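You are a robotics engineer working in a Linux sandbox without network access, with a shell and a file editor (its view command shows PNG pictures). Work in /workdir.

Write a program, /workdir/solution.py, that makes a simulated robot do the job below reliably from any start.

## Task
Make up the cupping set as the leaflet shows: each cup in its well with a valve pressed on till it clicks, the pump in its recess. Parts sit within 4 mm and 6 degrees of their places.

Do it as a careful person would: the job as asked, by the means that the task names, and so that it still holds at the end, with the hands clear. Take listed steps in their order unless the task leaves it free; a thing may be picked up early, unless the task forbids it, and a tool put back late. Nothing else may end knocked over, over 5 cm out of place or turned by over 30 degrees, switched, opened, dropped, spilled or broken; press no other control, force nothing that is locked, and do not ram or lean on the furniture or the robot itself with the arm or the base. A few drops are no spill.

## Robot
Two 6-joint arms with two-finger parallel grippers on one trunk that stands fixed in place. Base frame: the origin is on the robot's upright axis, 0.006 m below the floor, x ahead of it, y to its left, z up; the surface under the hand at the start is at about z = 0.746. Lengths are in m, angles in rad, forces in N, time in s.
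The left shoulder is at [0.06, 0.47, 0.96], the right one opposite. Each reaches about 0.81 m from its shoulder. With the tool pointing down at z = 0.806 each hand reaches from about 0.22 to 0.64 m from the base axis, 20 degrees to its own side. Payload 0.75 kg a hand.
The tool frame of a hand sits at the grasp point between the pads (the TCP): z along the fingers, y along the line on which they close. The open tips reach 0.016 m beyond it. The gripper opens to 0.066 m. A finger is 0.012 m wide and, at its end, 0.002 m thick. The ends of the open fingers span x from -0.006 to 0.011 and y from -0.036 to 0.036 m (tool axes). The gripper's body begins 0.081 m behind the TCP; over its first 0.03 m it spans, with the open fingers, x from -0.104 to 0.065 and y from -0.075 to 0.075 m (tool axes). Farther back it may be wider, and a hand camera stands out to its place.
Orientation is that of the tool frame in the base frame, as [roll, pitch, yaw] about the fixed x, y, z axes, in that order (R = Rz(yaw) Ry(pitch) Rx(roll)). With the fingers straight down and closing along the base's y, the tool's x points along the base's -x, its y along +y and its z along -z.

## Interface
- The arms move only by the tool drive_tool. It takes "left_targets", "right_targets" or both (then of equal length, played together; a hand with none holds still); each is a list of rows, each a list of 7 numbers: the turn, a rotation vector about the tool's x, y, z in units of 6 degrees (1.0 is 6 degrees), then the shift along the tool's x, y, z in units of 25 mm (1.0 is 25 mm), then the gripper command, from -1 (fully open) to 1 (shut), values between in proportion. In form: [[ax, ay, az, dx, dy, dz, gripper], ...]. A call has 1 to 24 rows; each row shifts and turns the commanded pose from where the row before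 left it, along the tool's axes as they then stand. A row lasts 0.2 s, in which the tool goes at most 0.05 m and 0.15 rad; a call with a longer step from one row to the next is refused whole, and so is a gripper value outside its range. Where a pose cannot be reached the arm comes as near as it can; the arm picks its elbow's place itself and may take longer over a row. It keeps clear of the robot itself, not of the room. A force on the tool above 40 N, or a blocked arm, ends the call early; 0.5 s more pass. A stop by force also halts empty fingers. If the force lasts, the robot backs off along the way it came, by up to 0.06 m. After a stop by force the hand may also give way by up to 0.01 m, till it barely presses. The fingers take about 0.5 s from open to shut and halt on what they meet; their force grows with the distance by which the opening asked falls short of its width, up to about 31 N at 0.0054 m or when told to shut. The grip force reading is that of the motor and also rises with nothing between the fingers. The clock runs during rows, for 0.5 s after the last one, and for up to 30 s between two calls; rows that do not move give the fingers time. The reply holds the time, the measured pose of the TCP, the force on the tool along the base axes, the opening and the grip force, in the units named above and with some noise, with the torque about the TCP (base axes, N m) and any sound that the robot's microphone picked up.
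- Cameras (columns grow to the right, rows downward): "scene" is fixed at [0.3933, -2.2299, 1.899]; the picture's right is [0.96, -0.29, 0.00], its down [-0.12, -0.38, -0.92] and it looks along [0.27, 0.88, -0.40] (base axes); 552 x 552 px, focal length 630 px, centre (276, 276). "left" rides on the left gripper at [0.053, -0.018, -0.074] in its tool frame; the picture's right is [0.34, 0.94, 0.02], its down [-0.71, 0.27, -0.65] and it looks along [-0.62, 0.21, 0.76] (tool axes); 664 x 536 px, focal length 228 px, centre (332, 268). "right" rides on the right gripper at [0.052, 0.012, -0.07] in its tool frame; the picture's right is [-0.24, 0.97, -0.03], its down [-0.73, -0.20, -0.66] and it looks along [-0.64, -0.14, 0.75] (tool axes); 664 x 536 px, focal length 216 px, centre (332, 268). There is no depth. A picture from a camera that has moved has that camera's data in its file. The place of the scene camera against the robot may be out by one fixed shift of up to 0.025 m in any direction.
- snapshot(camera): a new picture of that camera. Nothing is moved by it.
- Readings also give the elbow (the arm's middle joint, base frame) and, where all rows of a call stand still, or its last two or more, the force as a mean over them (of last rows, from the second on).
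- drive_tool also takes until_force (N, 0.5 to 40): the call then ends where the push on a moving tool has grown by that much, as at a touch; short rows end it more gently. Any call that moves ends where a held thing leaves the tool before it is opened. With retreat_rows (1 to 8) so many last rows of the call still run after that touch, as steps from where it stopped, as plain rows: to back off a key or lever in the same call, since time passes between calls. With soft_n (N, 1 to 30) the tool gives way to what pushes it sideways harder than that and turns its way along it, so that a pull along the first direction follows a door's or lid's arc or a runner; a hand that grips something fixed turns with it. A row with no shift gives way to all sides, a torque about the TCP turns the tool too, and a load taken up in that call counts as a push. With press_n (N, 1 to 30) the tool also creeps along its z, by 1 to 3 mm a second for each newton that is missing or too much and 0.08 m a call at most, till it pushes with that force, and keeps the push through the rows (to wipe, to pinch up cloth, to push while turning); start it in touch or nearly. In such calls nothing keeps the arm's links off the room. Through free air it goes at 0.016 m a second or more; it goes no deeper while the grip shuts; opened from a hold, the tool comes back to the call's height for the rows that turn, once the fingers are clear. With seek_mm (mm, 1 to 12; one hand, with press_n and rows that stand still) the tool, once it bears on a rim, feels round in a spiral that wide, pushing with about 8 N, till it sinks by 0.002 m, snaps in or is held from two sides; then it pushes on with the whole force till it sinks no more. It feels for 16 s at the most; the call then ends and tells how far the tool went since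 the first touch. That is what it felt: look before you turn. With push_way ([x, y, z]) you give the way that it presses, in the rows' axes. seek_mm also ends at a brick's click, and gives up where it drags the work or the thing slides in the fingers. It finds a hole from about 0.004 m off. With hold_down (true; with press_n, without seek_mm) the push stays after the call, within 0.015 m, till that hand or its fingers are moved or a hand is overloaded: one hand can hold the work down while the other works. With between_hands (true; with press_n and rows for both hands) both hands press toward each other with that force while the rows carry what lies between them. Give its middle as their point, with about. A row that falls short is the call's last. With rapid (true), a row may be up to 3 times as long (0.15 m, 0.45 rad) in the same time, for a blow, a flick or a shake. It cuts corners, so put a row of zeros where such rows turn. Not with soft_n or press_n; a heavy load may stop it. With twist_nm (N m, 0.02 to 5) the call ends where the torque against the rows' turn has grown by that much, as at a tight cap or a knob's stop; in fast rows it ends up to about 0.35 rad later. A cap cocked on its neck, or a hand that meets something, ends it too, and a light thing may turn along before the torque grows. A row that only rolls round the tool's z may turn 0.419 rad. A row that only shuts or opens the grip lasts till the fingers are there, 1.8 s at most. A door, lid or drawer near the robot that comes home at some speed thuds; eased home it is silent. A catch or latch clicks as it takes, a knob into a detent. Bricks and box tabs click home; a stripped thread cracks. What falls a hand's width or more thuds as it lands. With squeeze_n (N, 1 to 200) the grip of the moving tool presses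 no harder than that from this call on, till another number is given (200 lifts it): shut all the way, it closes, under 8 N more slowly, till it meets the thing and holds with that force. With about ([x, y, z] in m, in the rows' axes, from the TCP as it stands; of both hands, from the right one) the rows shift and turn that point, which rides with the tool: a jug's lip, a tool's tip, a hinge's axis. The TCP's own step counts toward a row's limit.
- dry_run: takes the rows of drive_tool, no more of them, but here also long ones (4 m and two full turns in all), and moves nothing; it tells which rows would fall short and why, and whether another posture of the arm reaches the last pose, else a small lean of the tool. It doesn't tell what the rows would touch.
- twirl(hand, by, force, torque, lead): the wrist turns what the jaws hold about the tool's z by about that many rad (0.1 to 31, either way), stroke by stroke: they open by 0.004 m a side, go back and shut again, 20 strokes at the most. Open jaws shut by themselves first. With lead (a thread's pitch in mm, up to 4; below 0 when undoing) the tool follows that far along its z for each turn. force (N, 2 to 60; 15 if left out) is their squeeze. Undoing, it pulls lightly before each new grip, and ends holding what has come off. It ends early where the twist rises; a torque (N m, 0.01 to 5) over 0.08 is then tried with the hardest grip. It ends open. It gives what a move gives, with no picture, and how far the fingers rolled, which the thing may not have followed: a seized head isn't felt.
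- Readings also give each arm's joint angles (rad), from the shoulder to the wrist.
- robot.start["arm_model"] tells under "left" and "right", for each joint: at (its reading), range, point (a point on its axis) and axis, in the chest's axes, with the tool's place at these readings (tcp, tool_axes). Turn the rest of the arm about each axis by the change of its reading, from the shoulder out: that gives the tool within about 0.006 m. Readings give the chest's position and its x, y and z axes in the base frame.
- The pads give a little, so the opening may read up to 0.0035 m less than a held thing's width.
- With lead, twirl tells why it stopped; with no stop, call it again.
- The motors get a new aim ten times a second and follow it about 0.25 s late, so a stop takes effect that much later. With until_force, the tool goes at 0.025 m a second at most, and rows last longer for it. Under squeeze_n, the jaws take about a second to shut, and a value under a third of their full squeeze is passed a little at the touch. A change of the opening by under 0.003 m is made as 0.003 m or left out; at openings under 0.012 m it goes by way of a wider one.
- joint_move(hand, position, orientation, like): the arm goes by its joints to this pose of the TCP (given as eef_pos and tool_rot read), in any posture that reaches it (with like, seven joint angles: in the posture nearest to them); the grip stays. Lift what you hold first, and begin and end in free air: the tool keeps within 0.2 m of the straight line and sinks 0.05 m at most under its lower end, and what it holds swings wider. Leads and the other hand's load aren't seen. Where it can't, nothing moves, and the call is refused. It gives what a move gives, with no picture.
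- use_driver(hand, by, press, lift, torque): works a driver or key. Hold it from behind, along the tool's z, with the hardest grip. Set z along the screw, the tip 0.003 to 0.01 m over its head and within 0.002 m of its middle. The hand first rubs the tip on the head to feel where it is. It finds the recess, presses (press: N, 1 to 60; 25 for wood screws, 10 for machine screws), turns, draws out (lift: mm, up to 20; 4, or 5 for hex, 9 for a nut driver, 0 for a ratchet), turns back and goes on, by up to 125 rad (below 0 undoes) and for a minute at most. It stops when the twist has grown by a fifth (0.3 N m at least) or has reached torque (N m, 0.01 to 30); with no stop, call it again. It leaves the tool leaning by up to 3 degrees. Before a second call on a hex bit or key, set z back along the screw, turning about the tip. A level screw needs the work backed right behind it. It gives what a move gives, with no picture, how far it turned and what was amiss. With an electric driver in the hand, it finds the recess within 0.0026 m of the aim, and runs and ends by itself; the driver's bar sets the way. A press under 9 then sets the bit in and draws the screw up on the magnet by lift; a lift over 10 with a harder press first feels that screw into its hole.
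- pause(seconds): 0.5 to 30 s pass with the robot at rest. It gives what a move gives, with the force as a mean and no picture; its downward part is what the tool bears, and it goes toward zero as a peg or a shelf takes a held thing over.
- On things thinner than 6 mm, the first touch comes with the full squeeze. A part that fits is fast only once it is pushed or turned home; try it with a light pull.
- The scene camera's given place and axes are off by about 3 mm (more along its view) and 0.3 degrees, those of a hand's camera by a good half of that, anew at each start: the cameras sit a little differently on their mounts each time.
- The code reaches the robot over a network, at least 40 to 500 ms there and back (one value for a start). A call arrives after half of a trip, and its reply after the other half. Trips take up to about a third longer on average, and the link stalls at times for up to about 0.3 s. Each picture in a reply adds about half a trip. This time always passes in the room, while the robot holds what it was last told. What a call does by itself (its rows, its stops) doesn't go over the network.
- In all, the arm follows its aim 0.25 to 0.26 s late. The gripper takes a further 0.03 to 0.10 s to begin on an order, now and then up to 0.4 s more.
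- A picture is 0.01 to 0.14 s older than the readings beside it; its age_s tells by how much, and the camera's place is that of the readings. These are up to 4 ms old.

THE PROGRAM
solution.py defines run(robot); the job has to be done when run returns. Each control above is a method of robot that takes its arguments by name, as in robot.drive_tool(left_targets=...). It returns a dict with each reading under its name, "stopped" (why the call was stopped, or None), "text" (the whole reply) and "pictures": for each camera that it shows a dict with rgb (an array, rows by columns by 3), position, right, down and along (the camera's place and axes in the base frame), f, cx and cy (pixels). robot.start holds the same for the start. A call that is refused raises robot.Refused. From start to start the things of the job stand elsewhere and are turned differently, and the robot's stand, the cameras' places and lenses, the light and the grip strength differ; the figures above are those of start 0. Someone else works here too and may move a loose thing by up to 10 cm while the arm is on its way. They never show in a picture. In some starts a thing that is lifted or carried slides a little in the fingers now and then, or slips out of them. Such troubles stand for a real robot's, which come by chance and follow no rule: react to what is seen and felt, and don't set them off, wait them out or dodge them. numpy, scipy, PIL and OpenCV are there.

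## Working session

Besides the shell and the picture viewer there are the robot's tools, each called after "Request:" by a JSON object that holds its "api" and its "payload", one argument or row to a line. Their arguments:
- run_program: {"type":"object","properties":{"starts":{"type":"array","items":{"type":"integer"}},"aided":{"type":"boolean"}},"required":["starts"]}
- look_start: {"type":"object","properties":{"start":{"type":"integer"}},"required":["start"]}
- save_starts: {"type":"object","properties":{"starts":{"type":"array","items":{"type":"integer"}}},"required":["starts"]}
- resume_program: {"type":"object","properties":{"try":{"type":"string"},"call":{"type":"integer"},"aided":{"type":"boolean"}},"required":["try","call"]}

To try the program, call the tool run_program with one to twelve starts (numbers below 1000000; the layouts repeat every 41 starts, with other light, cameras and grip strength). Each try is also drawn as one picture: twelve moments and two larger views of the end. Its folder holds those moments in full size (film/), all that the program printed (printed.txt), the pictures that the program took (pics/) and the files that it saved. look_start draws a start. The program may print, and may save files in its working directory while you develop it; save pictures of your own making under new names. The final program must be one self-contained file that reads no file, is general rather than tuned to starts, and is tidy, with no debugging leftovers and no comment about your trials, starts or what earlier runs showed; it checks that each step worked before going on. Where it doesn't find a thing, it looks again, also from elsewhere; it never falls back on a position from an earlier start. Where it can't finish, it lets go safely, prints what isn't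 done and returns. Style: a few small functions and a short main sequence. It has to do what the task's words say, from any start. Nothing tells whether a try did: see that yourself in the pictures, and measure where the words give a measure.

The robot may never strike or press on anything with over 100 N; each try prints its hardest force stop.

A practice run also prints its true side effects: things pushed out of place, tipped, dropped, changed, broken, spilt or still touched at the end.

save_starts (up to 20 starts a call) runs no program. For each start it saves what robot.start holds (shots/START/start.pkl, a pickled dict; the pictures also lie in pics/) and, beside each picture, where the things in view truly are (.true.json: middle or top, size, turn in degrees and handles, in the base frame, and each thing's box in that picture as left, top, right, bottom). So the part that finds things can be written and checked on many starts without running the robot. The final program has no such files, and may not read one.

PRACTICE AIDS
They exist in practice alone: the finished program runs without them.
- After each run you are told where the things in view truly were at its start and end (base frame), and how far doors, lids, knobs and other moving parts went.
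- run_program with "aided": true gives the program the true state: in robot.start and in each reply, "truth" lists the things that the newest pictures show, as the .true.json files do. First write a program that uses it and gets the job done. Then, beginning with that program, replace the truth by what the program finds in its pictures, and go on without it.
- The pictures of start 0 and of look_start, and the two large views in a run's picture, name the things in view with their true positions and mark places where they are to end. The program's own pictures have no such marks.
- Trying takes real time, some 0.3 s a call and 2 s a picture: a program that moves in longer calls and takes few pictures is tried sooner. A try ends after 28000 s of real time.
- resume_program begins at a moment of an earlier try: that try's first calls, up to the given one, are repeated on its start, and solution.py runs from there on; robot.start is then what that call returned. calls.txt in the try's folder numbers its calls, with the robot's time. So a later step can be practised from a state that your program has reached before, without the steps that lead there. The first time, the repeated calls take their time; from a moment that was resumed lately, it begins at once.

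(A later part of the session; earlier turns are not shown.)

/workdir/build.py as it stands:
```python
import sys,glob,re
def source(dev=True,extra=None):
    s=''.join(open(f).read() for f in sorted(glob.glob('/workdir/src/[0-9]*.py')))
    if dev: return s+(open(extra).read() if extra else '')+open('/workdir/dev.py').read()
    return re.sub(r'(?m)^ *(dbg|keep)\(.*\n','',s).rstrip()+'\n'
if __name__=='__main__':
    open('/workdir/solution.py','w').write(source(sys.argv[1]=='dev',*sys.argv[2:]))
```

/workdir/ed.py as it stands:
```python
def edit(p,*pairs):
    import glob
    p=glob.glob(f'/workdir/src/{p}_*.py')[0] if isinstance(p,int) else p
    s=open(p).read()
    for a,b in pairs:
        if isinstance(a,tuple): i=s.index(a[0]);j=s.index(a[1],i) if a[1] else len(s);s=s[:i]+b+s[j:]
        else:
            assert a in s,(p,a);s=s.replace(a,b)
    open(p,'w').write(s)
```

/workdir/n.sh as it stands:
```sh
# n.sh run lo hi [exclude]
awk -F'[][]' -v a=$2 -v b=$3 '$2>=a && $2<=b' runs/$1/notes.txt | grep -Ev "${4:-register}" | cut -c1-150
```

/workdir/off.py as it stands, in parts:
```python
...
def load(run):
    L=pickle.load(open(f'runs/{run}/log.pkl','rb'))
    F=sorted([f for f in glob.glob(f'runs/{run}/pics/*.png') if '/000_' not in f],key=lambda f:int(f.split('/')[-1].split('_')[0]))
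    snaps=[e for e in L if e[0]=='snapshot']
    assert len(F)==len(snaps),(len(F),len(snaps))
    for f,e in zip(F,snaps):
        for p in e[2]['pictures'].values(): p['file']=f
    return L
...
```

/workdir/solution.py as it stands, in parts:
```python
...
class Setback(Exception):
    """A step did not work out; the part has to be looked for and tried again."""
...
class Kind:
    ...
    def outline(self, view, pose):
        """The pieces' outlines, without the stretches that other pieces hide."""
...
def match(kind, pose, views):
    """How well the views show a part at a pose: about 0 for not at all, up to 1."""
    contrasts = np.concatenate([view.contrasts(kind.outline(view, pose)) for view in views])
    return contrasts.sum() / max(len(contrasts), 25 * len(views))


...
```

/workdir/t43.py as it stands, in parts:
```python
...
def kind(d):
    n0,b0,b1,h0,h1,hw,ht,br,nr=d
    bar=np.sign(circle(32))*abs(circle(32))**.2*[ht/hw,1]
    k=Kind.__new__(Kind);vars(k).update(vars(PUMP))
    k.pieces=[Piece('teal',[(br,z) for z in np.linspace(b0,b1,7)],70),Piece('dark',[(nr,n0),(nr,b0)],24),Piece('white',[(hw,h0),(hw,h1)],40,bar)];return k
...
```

```bash
cd /workdir && ls runs/044_start2033/pics/*.png | xargs -n1 basename | awk -F_ '$1>=640' | tr '\n' ' '; cat c.py; python3 c.py 044_start2033 609 618; python3 c.py 044_start2033 692 702;  sed -n '/^def sits_in/,/^# ---/p' src/70_find.py; sed -n '/^HOLDER/,/^def holder_outline/p' solution.py
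```

```text
641_right.png 644_right.png 647_right.png 659_left.png 660_right.png 661_left.png 664_right.png 665_left.png 672_right.png 673_left.png 681_right.png 684_right.png 692_right.png 695_right.png 702_right.png 705_right.png 712_right.png 715_right.png 717_right.png 732_right.png 735_right.png 737_right.png 746_left.png 747_right.png 748_left.png 750_right.png 751_left.png 758_right.png 759_left.png 762_left.png 766_right.png import sys,pickle,numpy as np
L=pickle.load(open(f'runs/{sys.argv[1]}/log.pkl','rb'))
for i in range(int(sys.argv[2]),int(sys.argv[3])+1):
    n,kw,r=L[i]
    if n=='snapshot' or isinstance(r,str): print(i,n,r if isinstance(r,str) else kw);continue
    h=kw.get('hand') or ('left' if 'left_targets' in kw else 'right')
    extra=[l for l in r['text'].split('\n') if not l.startswith(('time_s','left_','right_','chest','right joints','left joints'))]
    print(i,h[0],n[:5],len(kw.get(h+'_targets',[])),r[h+'_eef_pos'],r[h+'_joint angles'],r[h+'_force'],r[h+'_opening'],extra)
609 snapshot {'camera': 'left'}
610 r drive 5 [0.3499, -0.1072, 0.785] [0.92, 0.628, 0.0, 1.599, -0.07, 0.906, -0.475] [2.8, 2.9, -2.2] 0.0289 []
611 r drive 7 [0.3503, -0.1057, 0.7812] [0.922, 0.637, 0.0, 1.597, -0.072, 0.894, -0.473] [-3.3, -5.5, 6.2] 0.0289 []
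612 r drive 5 [0.3499, -0.1073, 0.7779] [0.92, 0.642, 0.0, 1.602, -0.072, 0.888, -0.471] [-0.2, 1.5, 2.6] 0.0289 []
613 r drive 3 [0.3493, -0.108, 0.7757] [0.918, 0.648, 0.0, 1.602, -0.065, 0.887, -0.482] [-0.9, -0.3, 1.0] 0.0399 []
614 r drive 8 [0.3494, -0.1087, 0.8208] [0.918, 0.565, 0.0, 1.573, -0.061, 1.011, -0.483] [-0.6, -0.7, -2.1] 0.0399 []
615 r drive 3 [0.3506, -0.1087, 0.8231] [0.918, 0.56, 0.0, 1.573, -0.066, 1.011, -0.48] [1.6, 1.8, -1.4] 0.0661 []
616 snapshot {'camera': 'right'}
617 snapshot {'camera': 'left'}
618 l joint 0 [0.3014, 0.0478, 1.0068] [1.026, 0.187, 0.0, 1.56, 0.075, 1.004, -0.045] [-0.4, -1.2, 1.2] 0.0657 []
692 snapshot {'camera': 'right'}
693 snapshot {'camera': 'left'}
694 r drive 5 [0.3508, -0.1036, 0.7826] [0.972, 0.775, 0.0, 1.351, -0.182, 1.232, -0.374] [0.2, 0.0, 0.3] 0.0289 []
695 r drive 7 [0.3506, -0.104, 0.7749] [0.972, 0.785, 0.0, 1.356, -0.183, 1.213, -0.374] [-0.5, 1.4, 1.4] 0.0289 []
696 r drive 5 [0.3507, -0.104, 0.7748] [0.972, 0.785, 0.0, 1.356, -0.183, 1.211, -0.37] [-1.0, -0.6, 4.0] 0.0289 []
697 r drive 3 [0.3491, -0.1033, 0.7748] [0.976, 0.787, 0.0, 1.356, -0.18, 1.213, -0.367] [-4.6, -2.0, 7.9] 0.0395 []
698 r drive 8 [0.3505, -0.1018, 0.8252] [0.976, 0.702, 0.0, 1.328, -0.176, 1.323, -0.38] [0.1, 0.4, -3.1] 0.0399 []
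699 r drive 3 [0.3501, -0.1013, 0.8258] [0.974, 0.7, 0.0, 1.328, -0.171, 1.323, -0.387] [0.0, -0.1, -3.1] 0.0661 []
700 snapshot {'camera': 'right'}
701 snapshot {'camera': 'left'}
702 r drive 20 [0.3495, -0.4733, 1.0614] [0.023, -0.319, 0.0, 1.906, -0.049, 1.421, 0.066] [3.8, 1.4, 1.1] 0.0661 []
def sits_in(bench, part, seat):
    """Whether a part, as last seen, is home in a seat."""
    dbg('CONFIRM', seat.name, offset(part.kind, part.pose, bench.holder @ seat.pose) * 1000)
    return (offset(part.kind, part.pose, bench.holder @ seat.pose) < [0.007, 0.0045]).all()


def confirm(bench, seat, views):
    """Check that the views show a seat's part in it. If not, it counts as loose, or a valve's cup does."""
    part, suspect = bench.part_in(seat), bench.part_in(seat.under or seat)
    part.pose, suspect.seat = bench.holder @ seat.pose, None
    on_a_rim = [shift(z=0.007) @ part.pose @ shift(z=PUMP.middle) @ turn('y', tilt) @ shift(z=-PUMP.middle)
                for tilt in (-0.085, 0.085) if seat is PUMP_SEAT]
    refine(part, views, 0.003, on_a_rim)
    if not sits_in(bench, part, seat):
        raise Setback(f'{seat.name} is not in place')
    suspect.seat = seat.under or seat


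HOLDER = np.array([0.158, 0.085, 0.022])
WELLS = np.array([[-115, 40, 29], [-45.5, 40, 26], [18, 40, 23], [75.5, 40, 20], [127, 40, 17]]) / 1000
RECESS = np.array([[-94, -60], [72, -60], [72, -74], [96, -74], [96, -14], [72, -14], [72, -28], [-94, -28]]) / 1000
DEPTH = 0.013
ROUGH_TOP = 0.765    # about how high its top lies; only a first guess for the fit


def along_polygon(corners, step=0.005):
    """Points along a counter-clockwise polygon in the plane z = 0, and their outward normals."""
    points, normals = [], []
    for a, b in zip(corners, np.roll(corners, -1, 0)):
        count = max(1, int(length(b - a) / step))
        points += [[*(a + (b - a) * (k + 0.5) / count), 0] for k in range(count)]
        normals += [np.cross([*unit(b - a), 0], UP)] * count
    return np.array(points), np.array(normals)


def circle(count):
    angles = np.arange(count) * 2 * np.pi / count
    return np.c_[np.cos(angles), np.sin(angles)]


BORDER = along_polygon(HOLDER[:2] * [[-1, -1], [1, -1], [1, 1], [-1, 1]])
RIMS = [np.vstack(both) for both in zip(along_polygon(RECESS),
                                        *(along_polygon(well[:2] + 1.009 * well[2] * circle(32)) for well in WELLS))]


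def inside_hollows(points):
    """How far points of the holder's frame lie inside a well or the recess, seen from above."""
    flat = points[..., None, :2]
    slots = np.minimum(flat - RECESS[[0, 2]], [[RECESS[4, 0], RECESS[6, 1]], RECESS[4]] - flat).min(-1)
    return np.maximum((WELLS[:, 2] - length(flat - WELLS[:, :2])).max(-1), slots.max(-1))


def holder_outline(view, holder):
```

```bash
cd /workdir && python3 - <<'E'
from PIL import Image,ImageDraw
F=['664_right','665_left','672_right','673_left','681_right','684_right']
M=Image.new('RGB',(664*3,536*2))
for k,f in enumerate(F):
    im=Image.open(f'runs/044_start2033/pics/{f}.png').convert('RGB');ImageDraw.Draw(im).text((3,3),f,fill=(255,0,0));M.paste(im,(k%3*664,k//3*536))
M.save('/tmp/m.png')
E
```

```text
(no output)
```

View /tmp/m.png

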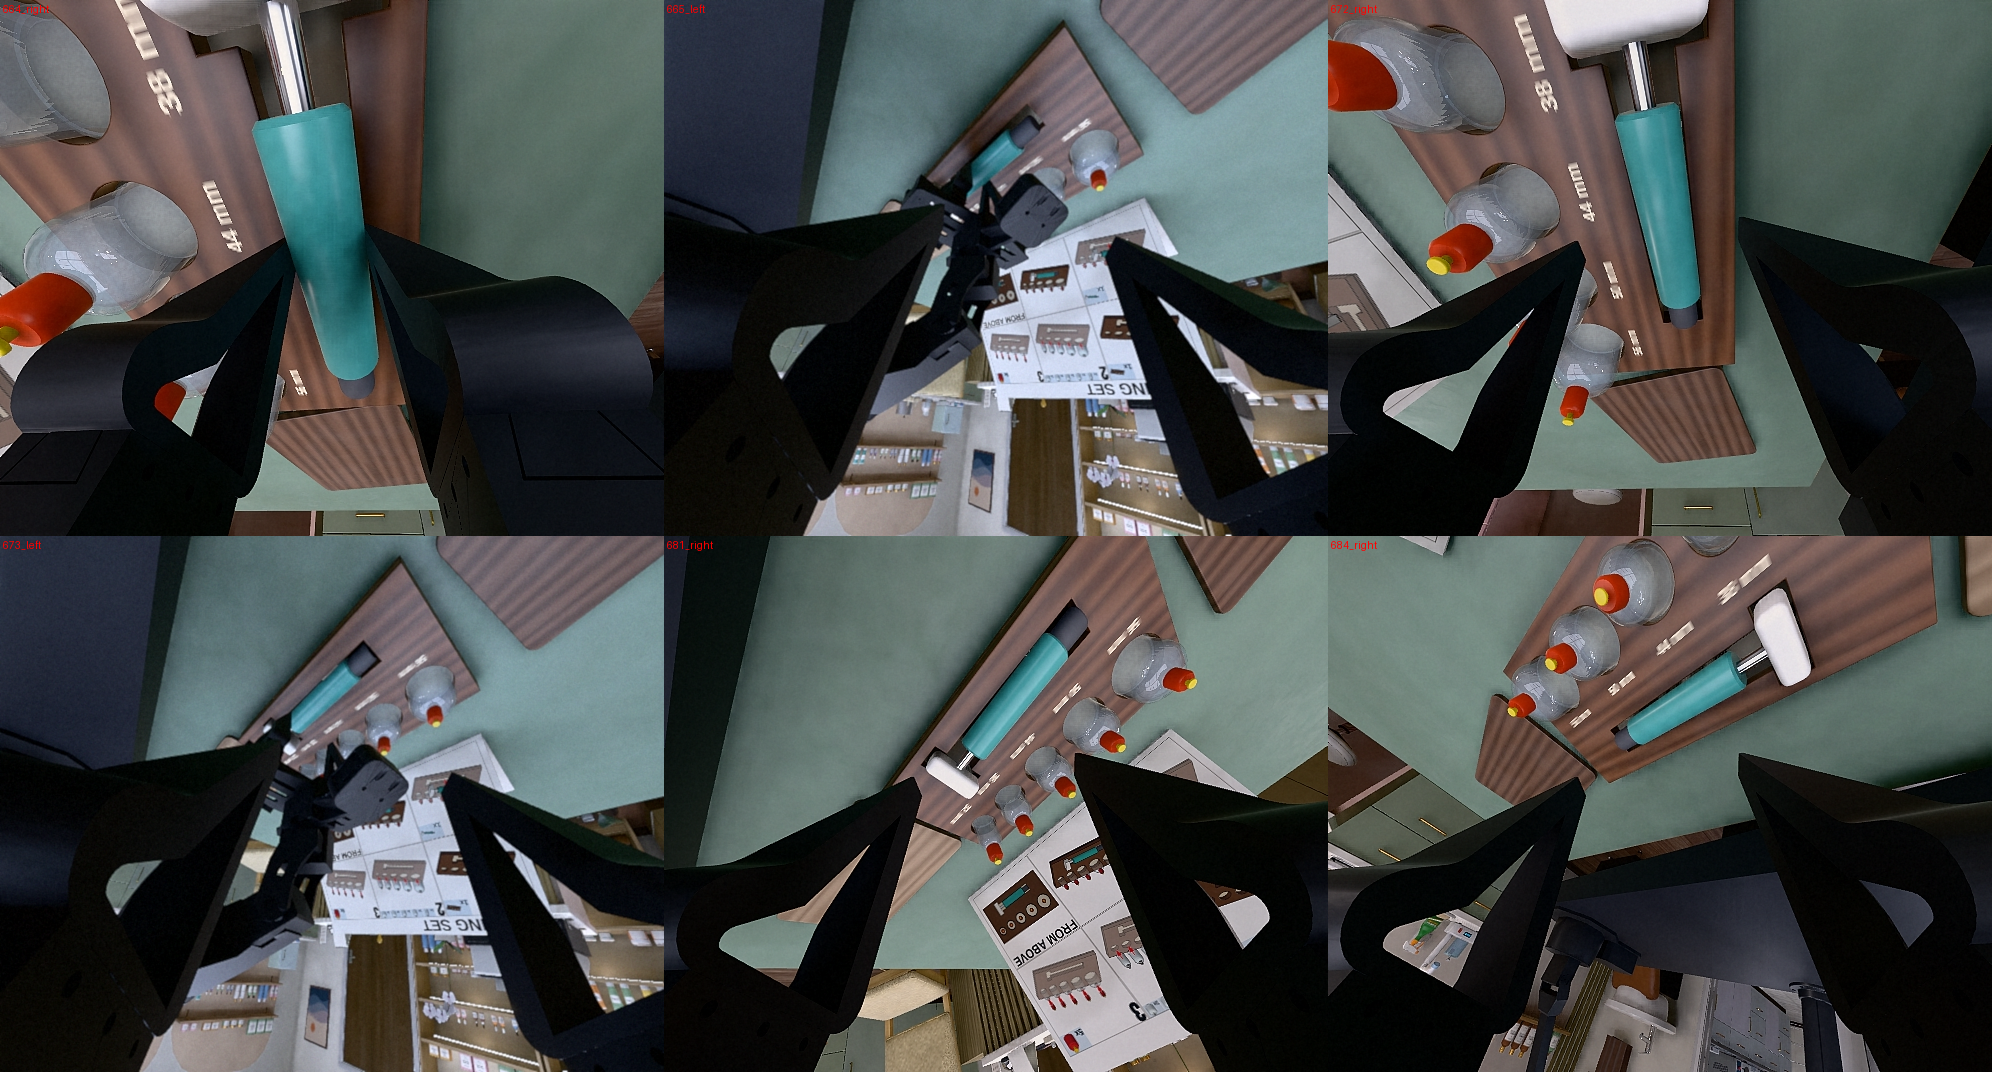

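```bash
cd /workdir && bash n.sh 044_start2039 248 400 'register|route|body gap' | cut -c1-135 | head -110
```

```text
[250] refine valve 0.91 0.89 [-0.5 -0.2 -0.5] [-0.01, -0.01, 1.0]
[250] refine valve 0.91 0.89 [0.1 0.1 0. ] [-0.01, -0.01, 1.0]
[250] PLAN the valve on the slim cup 0.75 right final 0.017 tilts [42, 42] [ 514.1 -178.5 770.7] [602. -10.6 825.2]
[252] refine valve 0.93 0.97 [-0. -0. -0.8] [0.0, -0.01, 1.0]
[255] at pick [-0.4 -0.7 -2.4] [-4.4 -2.2 1.5]
[256] shut 0.016 0.017 33.2
[265] cup [(0.75), (0.83)] [-0.8 -1. -0. ]
[265] held [(0.44), (0.4)] 0.42 0.41 [0.2 0.3 2.6] [ 2.6 -2. -0.1]
[268] cup [(0.74), (0.74)] [-0.6 -1.4 -0.3]
[268] held [(0.44), (0.3)] 0.37 0.4 [-0.1 -0.2 0.2] [-0.3 -1.5 -0. ]
[272] above [ 0.6 0.1 11.2] [0.7, 1.02, 0.84, -0.0, 0.54, -0.0]
[273] sinks 10.9 1.4
[273] lowered False [ 2.4 2.2 10.9] [-0.1 0.1 1.4]
[273] CAUGHT
[276] cup [(0.76), (0.72)] [-0.6 -1.5 -0.2]
[276] held [(0.44), (0.4)] 0.42 0.41 [-0.1 0.2 0. ] [ 0.4 -1.9 -0. ]
[280] above [-0.3 -0.1 11. ] [0.7, 1.0, 0.87, 0.01, 0.53, -0.01]
[281] sinks 8.7 2.6
[281] lowered False [-0.5 -0.1 8.7] [-4. -3.7 2.6]
[281] CAUGHT
[284] cup [(0.67), (0.8)] [-0.8 -1.3 0.4]
[284] held [(0.44), (0.27)] 0.36 0.38 [-0.1 -0. -0.1] [-0.7 -2.7 -0.1]
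[285] above [-0. -0.3 12.2] [0.7, 1.02, 0.84, -0.0, 0.56, -0.0]
[286] sinks 10.0 1.7
[286] lowered False [ 2.6 1.9 10. ] [-0.3 1.4 1.7]
[286] CAUGHT
[289] cup [(0.74), (0.77)] [-0.7 -1.4 0.6]
[289] held [(0.36), (0.32)] 0.34 0.37 [ 0.1 -0.3 0.1] [ 0.8 -2. -0.1]
[289] SETBACK the valve does not show in the fingers
[302] set down [2.2 0.3 0.1] [-3.4 -2.3 1.3]
[310] refine valve 0.89 0.89 [-0.4 -0.3 -0.3] [-0.01, -0.01, 1.0]
[310] refine valve 0.89 0.89 [0.1 0.1 0. ] [-0.01, -0.01, 1.0]
[310] PLAN the valve on the slim cup 0.81 right final 0.017 tilts [42, 42] [ 501. -124.5 770.8] [602. -10.6 825.2]
[313] refine valve 0.93 1.0 [-0.6 0. -0.8] [0.01, 0.0, 1.0]
[316] at pick [-0.5 0.8 -2.2] [-0.4 0.8 1.2]
[317] shut 0.0157 0.017 33.2
[326] cup [(0.76), (0.8)] [-0.5 -1.2 -0.2]
[326] held [(0.44), (0.6)] 0.52 0.5 [0.8 0.4 2.6] [ 1.6 -2.2 -0.1]
[330] cup [(0.66), (0.78)] [-0.8 -1.2 0.3]
[330] held [(0.44), (0.52)] 0.48 0.48 [-0.5 0.5 0.2] [ 0.8 -1.6 -0. ]
[332] above [-0. 1. 12.3] [0.7, 1.01, 0.85, -0.0, 0.54, 0.01]
[333] sinks 8.5 2.9
[333] lowered False [2.2 2.2 8.5] [-4.7 -3. 2.9]
[333] CAUGHT
[336] cup [(0.73), (0.78)] [-0.7 -1.3 0.4]
[336] held [(0.4), (0.48)] 0.44 0.41 [ 0.4 -0.4 0.2] [ 1.8 -1. -0. ]
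[338] above [-0.7 0.3 12.1] [0.7, 1.0, 0.86, 0.0, 0.55, 0.01]
[339] sinks 8.2 4.4
[340] sinks 2.7 1.3
[340] lowered True [1.2 0.2 2.7] [-3.1 -1.5 1.3]
[342] cup [(0.63), (0.79)] [-0.9 -1.4 1. ]
[342] held [(0.16), (0.36)] 0.26 0.31 [ 0. 0.1 -0.3] [-5.3 -3.8 -0.4]
[342] SETBACK the valve does not show in the fingers
[356] set down [-0.5 0.5 -0.2] [-3.1 -4.4 1.4]
[363] refine valve 0.97 0.95 [-0. -2.4 -2.4] [0.97, -0.23, 0.04]
[363] refine valve 0.97 0.95 [-0. 0. -0.5] [0.97, -0.23, 0.04]
[363] PLAN the valve on the small cup 1.61 right relay 0.017 tilts [1, 1] [ 575.1 -285.7 769.1] [435.8 -47.6 761.4]
[365] refine valve 0.98 0.99 [ 0. 0. -1.1] [0.97, -0.23, 0.07]
[368] at pick [-0.3 0.6 -0.5] [-5. -1.7 1.1]
[369] shut 0.016 0.017 33.1
[375] set down [1. 2.5 3.3] [0.5 0.4 1.7]
[385] refine valve 0.97 0.96 [-3.2 -2.7 -3.4] [-0.88, 0.48, -0.05]
[385] refine valve 0.97 0.97 [ 0. -0. 0.7] [-0.88, 0.48, -0.05]
[385] PLAN the valve on the small cup 0.96 left final 0.017 tilts [-20, 70] [430.3 -46.2 758.6] [589. 47. 822.]
[388] refine valve 0.97 0.96 [-0.1 -0.1 0.2] [-0.88, 0.48, -0.01]
[391] at pick [-0.4 0.1 -0.8] [-1.7 3.5 2. ]
[392] shut 0.016 0.017 33.5
[399] cup [(0.66), (0.75)] [-0.2 0.8 0.5]
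[399] held [(0.65), (0.8)] 0.76 0.85 [ 0.1 -0. -0.1] [-7.3 2.5 -0.5]
```

```bash
cd /workdir && cat > callpics.py <<'E'
# callpics.py RUN call call ... : the pictures taken at these calls (dev runs)
import sys,pickle,glob,os
from PIL import Image,ImageDraw
L=pickle.load(open(f'runs/{sys.argv[1]}/log.pkl','rb'))
S=[i for i,(n,kw,r) in enumerate(L) if n=='snapshot']
F=sorted([f for f in glob.glob(f'runs/{sys.argv[1]}/pics/*.png') if not os.path.basename(f).startswith('000')],key=lambda f:int(os.path.basename(f).split('_')[0]))
print(len(S),len(F))
P=dict(zip(S[::-1],F[::-1]));C=list(map(int,sys.argv[2:]))
M=Image.new('RGB',(664*3,536*-(-len(C)//3)))
for k,c in enumerate(C):
    im=Image.open(P[c]).convert('RGB');ImageDraw.Draw(im).text((3,3),f'{c} {os.path.basename(P[c])}',fill=(255,0,0));M.paste(im,(k%3*664,k//3*536))
M.save('/tmp/m.png')
E
python3 callpics.py 044_start2039 264 288 341 265 289 342
```

```text
186 186
```

View /tmp/m.png

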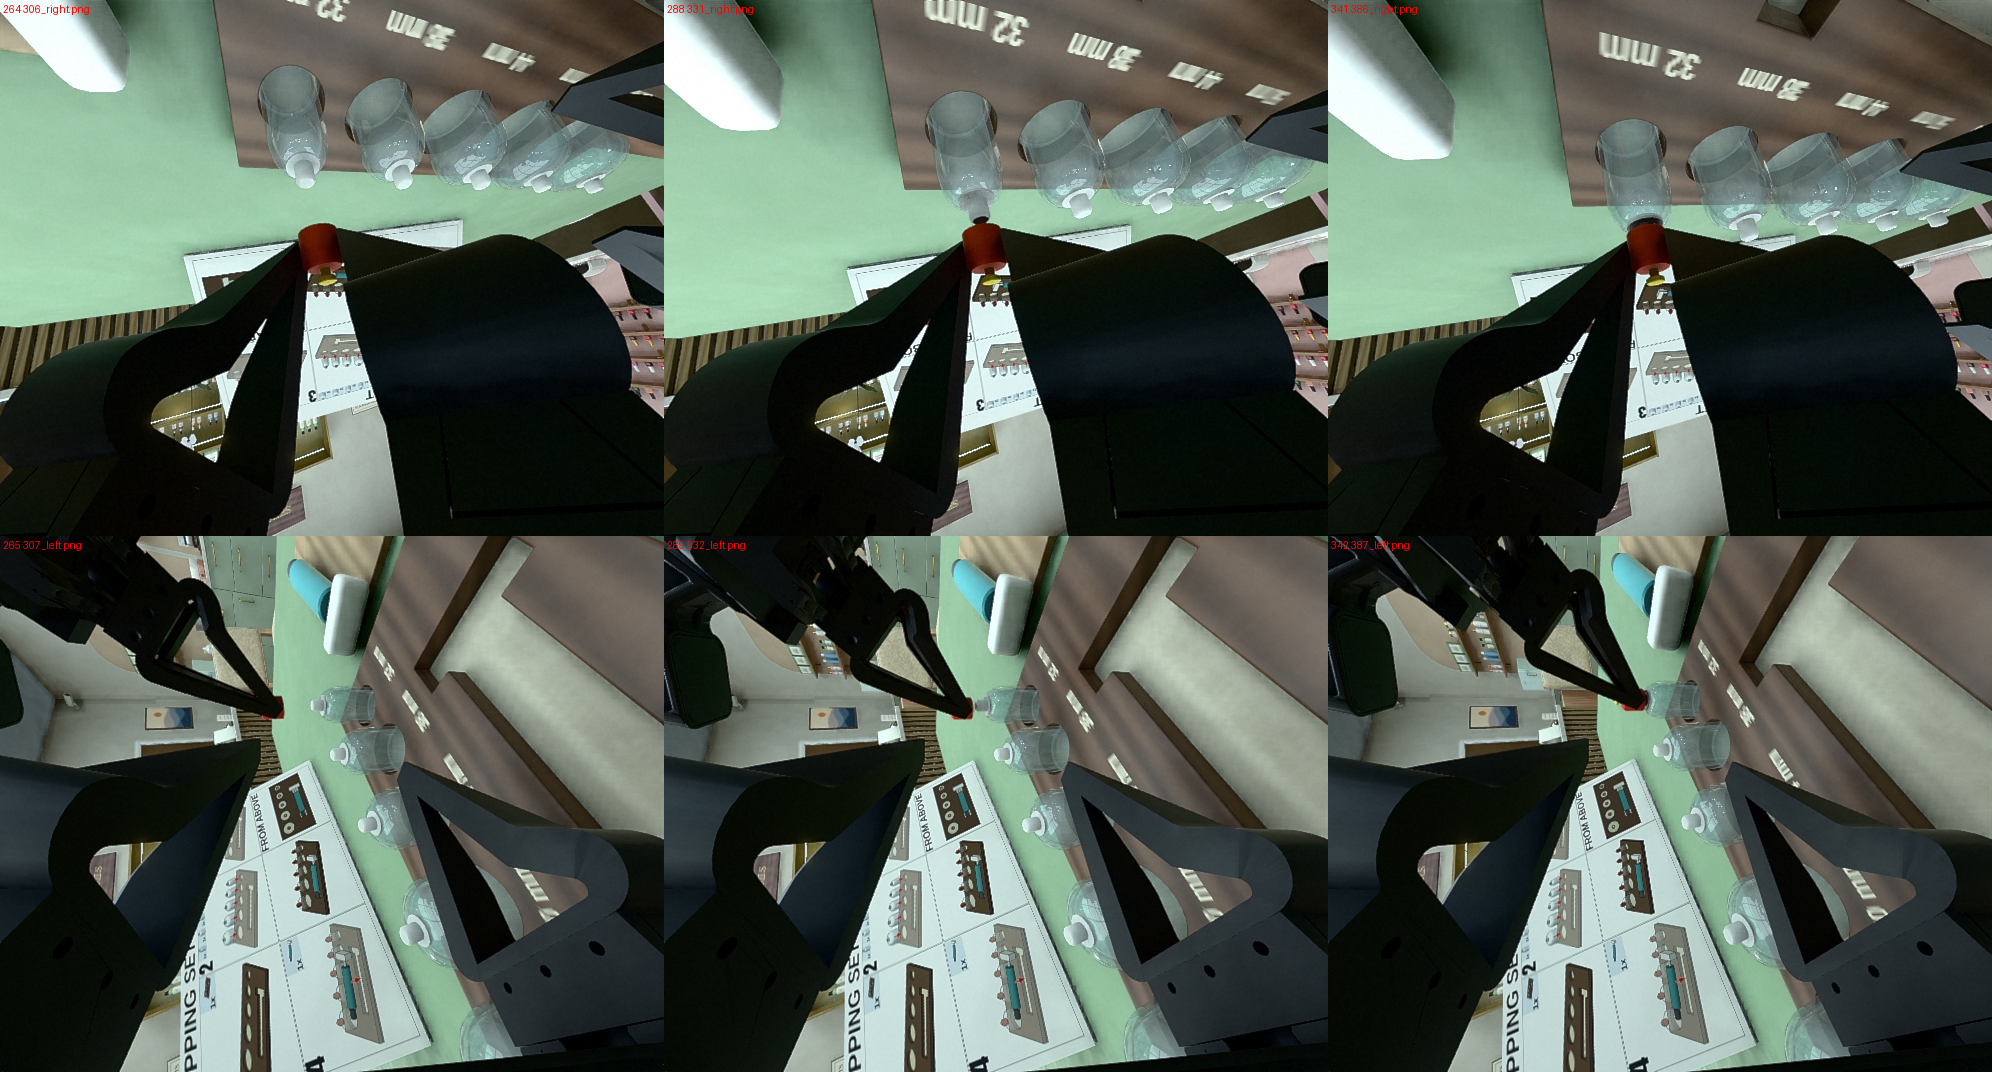

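```bash
cd /workdir && sed -n '/^TINTS\|^# -* seeing\|^# -* vision\|^# -* pictures/,/^HOLDER/p' solution.py | head -150; python3 - <<'E'
import glob,re,numpy as np
rows=[]
for f in sorted(glob.glob('runs/0[34]*/notes.txt')):
    L=open(f).read().splitlines();prev=''
    for l in L:
        if ' held [' in l and ' cup [' in prev:
            m=re.match(r'\[(\d+)\] held \[\((-?[\d.]+)\), \((-?[\d.]+)\)\] (-?[\d.]+) (-?[\d.]+)',l)
            if m: rows.append((f.split('/')[1],*map(float,m.groups()),'TURNED' in l))
        prev=l
s=np.array([r[4] for r in rows]);print(len(s),np.percentile(s,[0.5,1,2,5,10,50]))
for r in rows:
    if r[4]<0.45: print(r)
E
```

```text
# ---------------------------------------------------------------- pictures

# What each kind of surface is richer in than the things around it.
TINTS = {
    'light': lambda r, g, b: g,
    'dark': lambda r, g, b: -g,
    'wood': lambda r, g, b: 2 * r - 3 * g,
    'clear': lambda r, g, b: 800 * (b + 10) / (np.maximum(r, g) + 10),
    'red': lambda r, g, b: r - g,
    'yellow': lambda r, g, b: g - b,
    'teal': lambda r, g, b: b - r,
}


def camera_pose(picture):
    axes = Rotation.from_matrix(np.c_[picture['right'], picture['down'], picture['along']])
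    return frame(picture['position'], axes.as_matrix())


class View:
    """A hand camera's picture with the camera's pose."""

    def __init__(self, arm, picture):
        self.arm, self.reading, self.given = arm, arm.reading(), camera_pose(picture)
        self.focal, self.centre = picture['f'], np.array([picture['cx'], picture['cy']]) - 0.5
        self.image = cv2.GaussianBlur(np.asarray(picture['rgb'], np.float32), (0, 0), 0.7)
        self.pose = self.calibrated(arm.error, arm.mount)
        self.open, self.lowest = np.zeros(self.image.shape[:2], np.float32), 0
        self.open[3:-len(self.open) // 6, 3:-3] = 1
        self.hide_fingers(arm, arm.mount)

    def calibrated(self, error, mount):
        true, read = self.arm.forward(np.array([self.reading + error, self.reading]))
        return true @ inverse(read) @ self.given @ inverse(self.arm.given_mount) @ mount

    def hide_fingers(self, arm, seen_from):
        """Take an arm's fingers out of the open part of the picture, given the camera's pose in that tool's frame."""
        hand = np.zeros(self.open.shape, np.uint8)
        for finger in finger_points(float(arm.sensed('opening')), FINGER[:, 0]):
            for ends in zip(finger, finger[1:]):
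                cv2.fillConvexPoly(hand, cv2.convexHull(self.project(np.vstack(ends), seen_from).astype(np.int32)), 1)
        black = cv2.dilate(hand, np.ones((25, 25))) & (self.image.max(2) < 55) & (np.ptp(self.image, axis=2) < 25)
        self.open[cv2.dilate(black, np.ones((5, 5))) | cv2.erode(hand, np.ones((15, 15))) > 0] = 0

    def project(self, points, pose=None):
        pose = self.pose if pose is None else pose
        seen = (points - pose[:3, 3]) @ pose[:3, :3]
        return seen[..., :2] / np.maximum(seen[..., 2:], 0.003) * self.focal + self.centre

    def scale(self, point):
        """Pixels per metre at a point."""
        return self.focal / length(point - self.pose[:3, 3])

    def sample(self, pixels, layer=None):
        layer = self.image if layer is None else layer
        places = pixels.astype(np.float32).reshape(len(pixels), -1, 2)
        return cv2.remap(layer, places, None, cv2.INTER_LINEAR).reshape(pixels.shape[:-1] + layer.shape[2:])

    def shows(self, pixels):
        return self.sample(pixels, self.open) > 0.99

    def tint(self, pixels, name):
        return TINTS[name](*np.moveaxis(self.sample(pixels), -1, 0))

    def hue(self, pixels):
        """The colours of some pixels, whatever their lightness."""
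        levels = np.log(self.sample(pixels) + 5)
        return levels - levels.mean(-1, keepdims=True)

    def falls(self, pixels, name):
        """How much a tint falls over two steps along rows of pixels; for white, any change of colour counts."""
        if name == 'white':
            colours = self.sample(pixels)
            return length(colours[:, :-2] - colours[:, 2:])
        tints = self.tint(pixels, name)
        return tints[:, :-2] - tints[:, 2:]

    def edges(self, outline, reach):
        """Look across each point of an outline for the place where its tint falls away.

        Gives the points whose edge was found, its pixels, their outward normals, and how many were in sight.
        """
        found, in_sight = [np.zeros((0, 7))], 0
        steps = np.arange(-reach - 1, reach + 1.01, 0.5)
        for points, normals, name in outline:
            if not len(points):
                continue
            pixels = self.project(points)
            fall = self.falls(pixels[:, None] + steps[:, None] * normals[:, None], name)
            peaks = fall[:, 1:-1] * (fall[:, 1:-1] >= fall[:, 2:]) * (fall[:, 1:-1] > fall[:, :-2])
            best, each = (peaks * np.exp(-0.5 * (steps[2:-2] / reach) ** 2)).argmax(1), range(len(points))
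            before, peak, after = (fall[each, best + k] for k in range(3))
            between = np.clip((before - after) / np.minimum(before - 2 * peak + after, -1e-6), -1, 1) / 4
            edge = pixels + (steps[best + 2] + between)[:, None] * normals
            visible = self.shows(pixels) & self.shows(edge)
            found.append(np.c_[points, edge, normals][visible & (peaks[each, best] > 4)])
            in_sight += visible.sum()
        return *np.split(np.vstack(found), [3, 5], axis=1), in_sight

    def misfit(self, edges, moved=np.eye(4), pose=None):
        points, pixels, normals, _ = edges
        return ((self.project(carry(moved, points), pose) - pixels) * normals).sum(1)

    def contrasts(self, outline):
        """For each point of an outline in sight, from -1 to 1, how plainly its tint falls away just there."""
        edges, values = self.edges(outline, 3), [np.zeros(0)]
        offset = np.linalg.solve(edges[2].T @ edges[2] + 8 * np.eye(2), -edges[2].T @ self.misfit(edges))
        for points, normals, name in outline:
            if len(points):
                steps = np.arange(-4, 5)[:, None] * max(1, 0.0008 * self.scale(points[0]))
                pixels = (self.project(points) + offset)[:, None] + steps * normals[:, None]
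                falls = self.falls(pixels, name)
                plain = np.tanh(falls[:, 3] / 10) * np.minimum(1, 1.2 * abs(falls[:, 3]) / (abs(falls).max(1) + 1e-6))
                if name == 'red':    # wood is reddish too, but far less so
                    plain *= np.clip(5 * self.hue(pixels[:, 2]) @ [1, -1, 0] - 1.5, 0, 1)
                values.append(plain[self.shows(pixels[:, 3:6]).all(1)])
        return np.concatenate(values)

    def agreement(self, outline, within=1.0):
        """How many points of an outline lie on an edge, and how many are in sight."""
        edges = self.edges(outline, 3)
        return np.array([(abs(self.misfit(edges)) < within).sum(), edges[3]])


# ---------------------------------------------------------------- the holder

# The holder's frame lies in the middle of its top, x along the wells from the broadest, y away from the recess.
HOLDER = np.array([0.158, 0.085, 0.022])
919 [0.3918 0.4436 0.5936 0.68   0.73   0.85  ]
('042_start2017', 478.0, 0.87, 0.8, 0.4, 0.84, True)
('044_start2039', 265.0, 0.44, 0.4, 0.42, 0.41, False)
('044_start2039', 268.0, 0.44, 0.3, 0.37, 0.4, False)
('044_start2039', 276.0, 0.44, 0.4, 0.42, 0.41, False)
('044_start2039', 284.0, 0.44, 0.27, 0.36, 0.38, False)
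('044_start2039', 289.0, 0.36, 0.32, 0.34, 0.37, False)
('044_start2039', 336.0, 0.4, 0.48, 0.44, 0.41, False)
('044_start2039', 342.0, 0.16, 0.36, 0.26, 0.31, False)
('044_start2039', 648.0, 0.44, 0.4, 0.42, 0.44, False)
('044_start2039', 656.0, 0.32, 0.44, 0.38, 0.34, False)
```

```bash
cd /workdir && grep -B1 "does not show in the fingers" runs/0[234]*/notes.txt | grep held | sed 's/runs\///; s/\/notes.txt//' | cut -c1-140; bash n.sh 044_start2039 395 700 'register|route|body gap|refine|cup \[|sinks|above|at pick|shut|lowered|offset' | cut -c1-110
```

```text
020_start17-[333] held [(0.38), (0.1)] 0.26 0.41 [0.4 0. 0.6] [18.3 -3.9 -2.3] | true [-1, 6, -4] T34
020_start17-[973] held [(0.23), (0.07)] 0.18 0.37 [-1.2 0. -0.1] [-15.4 1.7 -2.9] | true [14, 5, -16] T7
023_start32-[78] held [(0.29), (0.31)] 0.3 0.35 [0.1 0.5 1.8] [ 3.1 -6.5 0.1] | true [1, 1, 23] T0
044_start2039-[289] held [(0.36), (0.32)] 0.34 0.37 [ 0.1 -0.3 0.1] [ 0.8 -2. -0.1]
044_start2039-[342] held [(0.16), (0.36)] 0.26 0.31 [ 0. 0.1 -0.3] [-5.3 -3.8 -0.4]
[399] held [(0.65), (0.8)] 0.76 0.85 [ 0.1 -0. -0.1] [-7.3 2.5 -0.5]
[403] held [(0.64), (0.87)] 0.76 0.81 [-1. 0.2 -0.4] [-6.6 1.2 -0.4]
[410] held [(0.65), (0.8)] 0.77 0.77 [ 0.1 -0. 0.1] [ 0.3 0.4 -0. ]
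[415] pressed 5 [-2.3 4.3 18.8] True
[427] PLAN the valve on the medium cup 1.34 right relay 0.017 tilts [-1, -1] [ 581.3 -329.5 768.7] [408.5 -16.
[440] set down [ 0.3 0.1 -0.5] [-3.3 -2.5 1.6]
[450] PLAN the valve on the medium cup 0.66 left final 0.017 tilts [-20, 70] [400.9 -17. 758. ] [579.9 104.6 8
[467] held [(0.66), (0.96)] 0.77 0.83 [-2.4 0.9 1. ] [-3.9 1.2 -0.1]
[471] held [(0.64), (0.96)] 0.76 0.82 [-0.4 -0.3 -0.1] [-5.5 1.9 -0.3]
[477] held [(0.65), (0.95)] 0.78 0.81 [ 1.1 0.1 -0.9] [-9.5 2.5 -0.8]
[484] pressed 7 [ 5.4 -2.2 22.2] True
[497] PLAN the valve on the large cup 1.15 right relay 0.017 tilts [1, 1] [ 522.7 -236.9 769.7] [440. -45.1 76
[509] set down [ 1.1 -0. -0.2] [1.6 0.7 0.9]
[519] PLAN the valve on the large cup 0.62 left final 0.017 tilts [-27, 63] [439.9 -40. 757.9] [569.7 166.1 82
[535] held [(0.84), (0.97)] 0.89 0.92 [-2.4 0.8 1.1] [-2.4 2. -0.1]
[538] held [(0.84), (0.88)] 0.9 0.95 [ 0.7 -0.5 0.1] [-4.6 2. -0.2]
[543] held [(0.86), (1.0)] 0.92 0.97 [ 0.3 0. -0.6] [-3.6 2.7 -0.2]
[548] pressed 5 [ 2.2 -2.4 16.2] True
[560] PLAN the valve on the broad cup 0.51 right relay 0.017 tilts [21, 21] [ 503.9 -126.8 771.7] [405.8 51.7 
[572] set down [-1.2 -1.2 -2. ] [-2.1 -2.7 1.7]
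[581] PLAN the valve on the broad cup 0.01 left final 0.017 tilts [14, 14] [404.8 50.6 762.3] [565.5 230.3 826
[598] held [(1.0), (0.3)] 0.91 0.91 [0.4 0.1 0.7] [-0.2 0.5 -0. ]
[601] held [(1.0), (0.15)] 0.83 0.86 [-0. -0.3 -0.2] [ 1.2 0.1 -0. ]
[606] held [(1.0), (0.24)] 0.88 0.9 [-0.3 -0.1 0.4] [ 1.8 0.4 -0. ]
[616] pressed 10 [ 8.1 -3.3 22.8] True
[628] PLAN the valve on the slim cup 0.74 right final 0.017 tilts [42, 42] [ 517.2 -178.7 770.8] [602. -10.6 8
[644] held [(0.44), (0.47)] 0.46 0.45 [ 0.7 -0.4 2.6] [ 2. -1.7 -0.1]
[648] held [(0.44), (0.4)] 0.42 0.44 [-0.6 0.4 0.1] [-1.4 -1.8 -0. ]
[656] held [(0.32), (0.44)] 0.38 0.34 [-0.2 0.3 -0.6] [-0.5 -0.8 -0. ]
[661] pressed 5 [ 2.8 2.9 13. ] True
[674] CONFIRM the pump [483.3 1.4]
[674] PLAN the pump 1.75 right relay 0.03 tilts [19, 18] [ 607.8 -165.5 776.4] [397.9 62.2 768.3]
[689] set down [1.2 2.1 4.5] [-3.2 -4.7 -0.2]
[698] CONFIRM the pump [220.4 8.4]
[698] PLAN the pump 0.5 left final 0.03 tilts [-2, -1] [400.1 64.7 767.4] [501.3 102.1 780.8]
```

```bash
cd /workdir && cat > e_.py <<'E'
from ed import edit
edit(40,('''def match(kind, pose, views):
    """How well the views show a part at a pose: about 0 for not at all, up to 1."""''','''def match(kind, pose, views, least=25):
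    """How well the views show a part at a pose, from about 0 to 1; each should show so many points of its outline."""'''),
('25 * len(views))','least * len(views))'))
edit(80,('    score, pose = turned if turned[0]','    _, pose = turned if turned[0]'),('''    if score < 0.35:
        raise Setback(f'the {kind.name} does not show''','''    if match(kind, pose, views, least=10) < 0.35:
        raise Setback(f'the {kind.name} does not show'''))
E
python3 e_.py && python3 build.py dev && python3 -m py_compile solution.py
```

```text
(no output)
```

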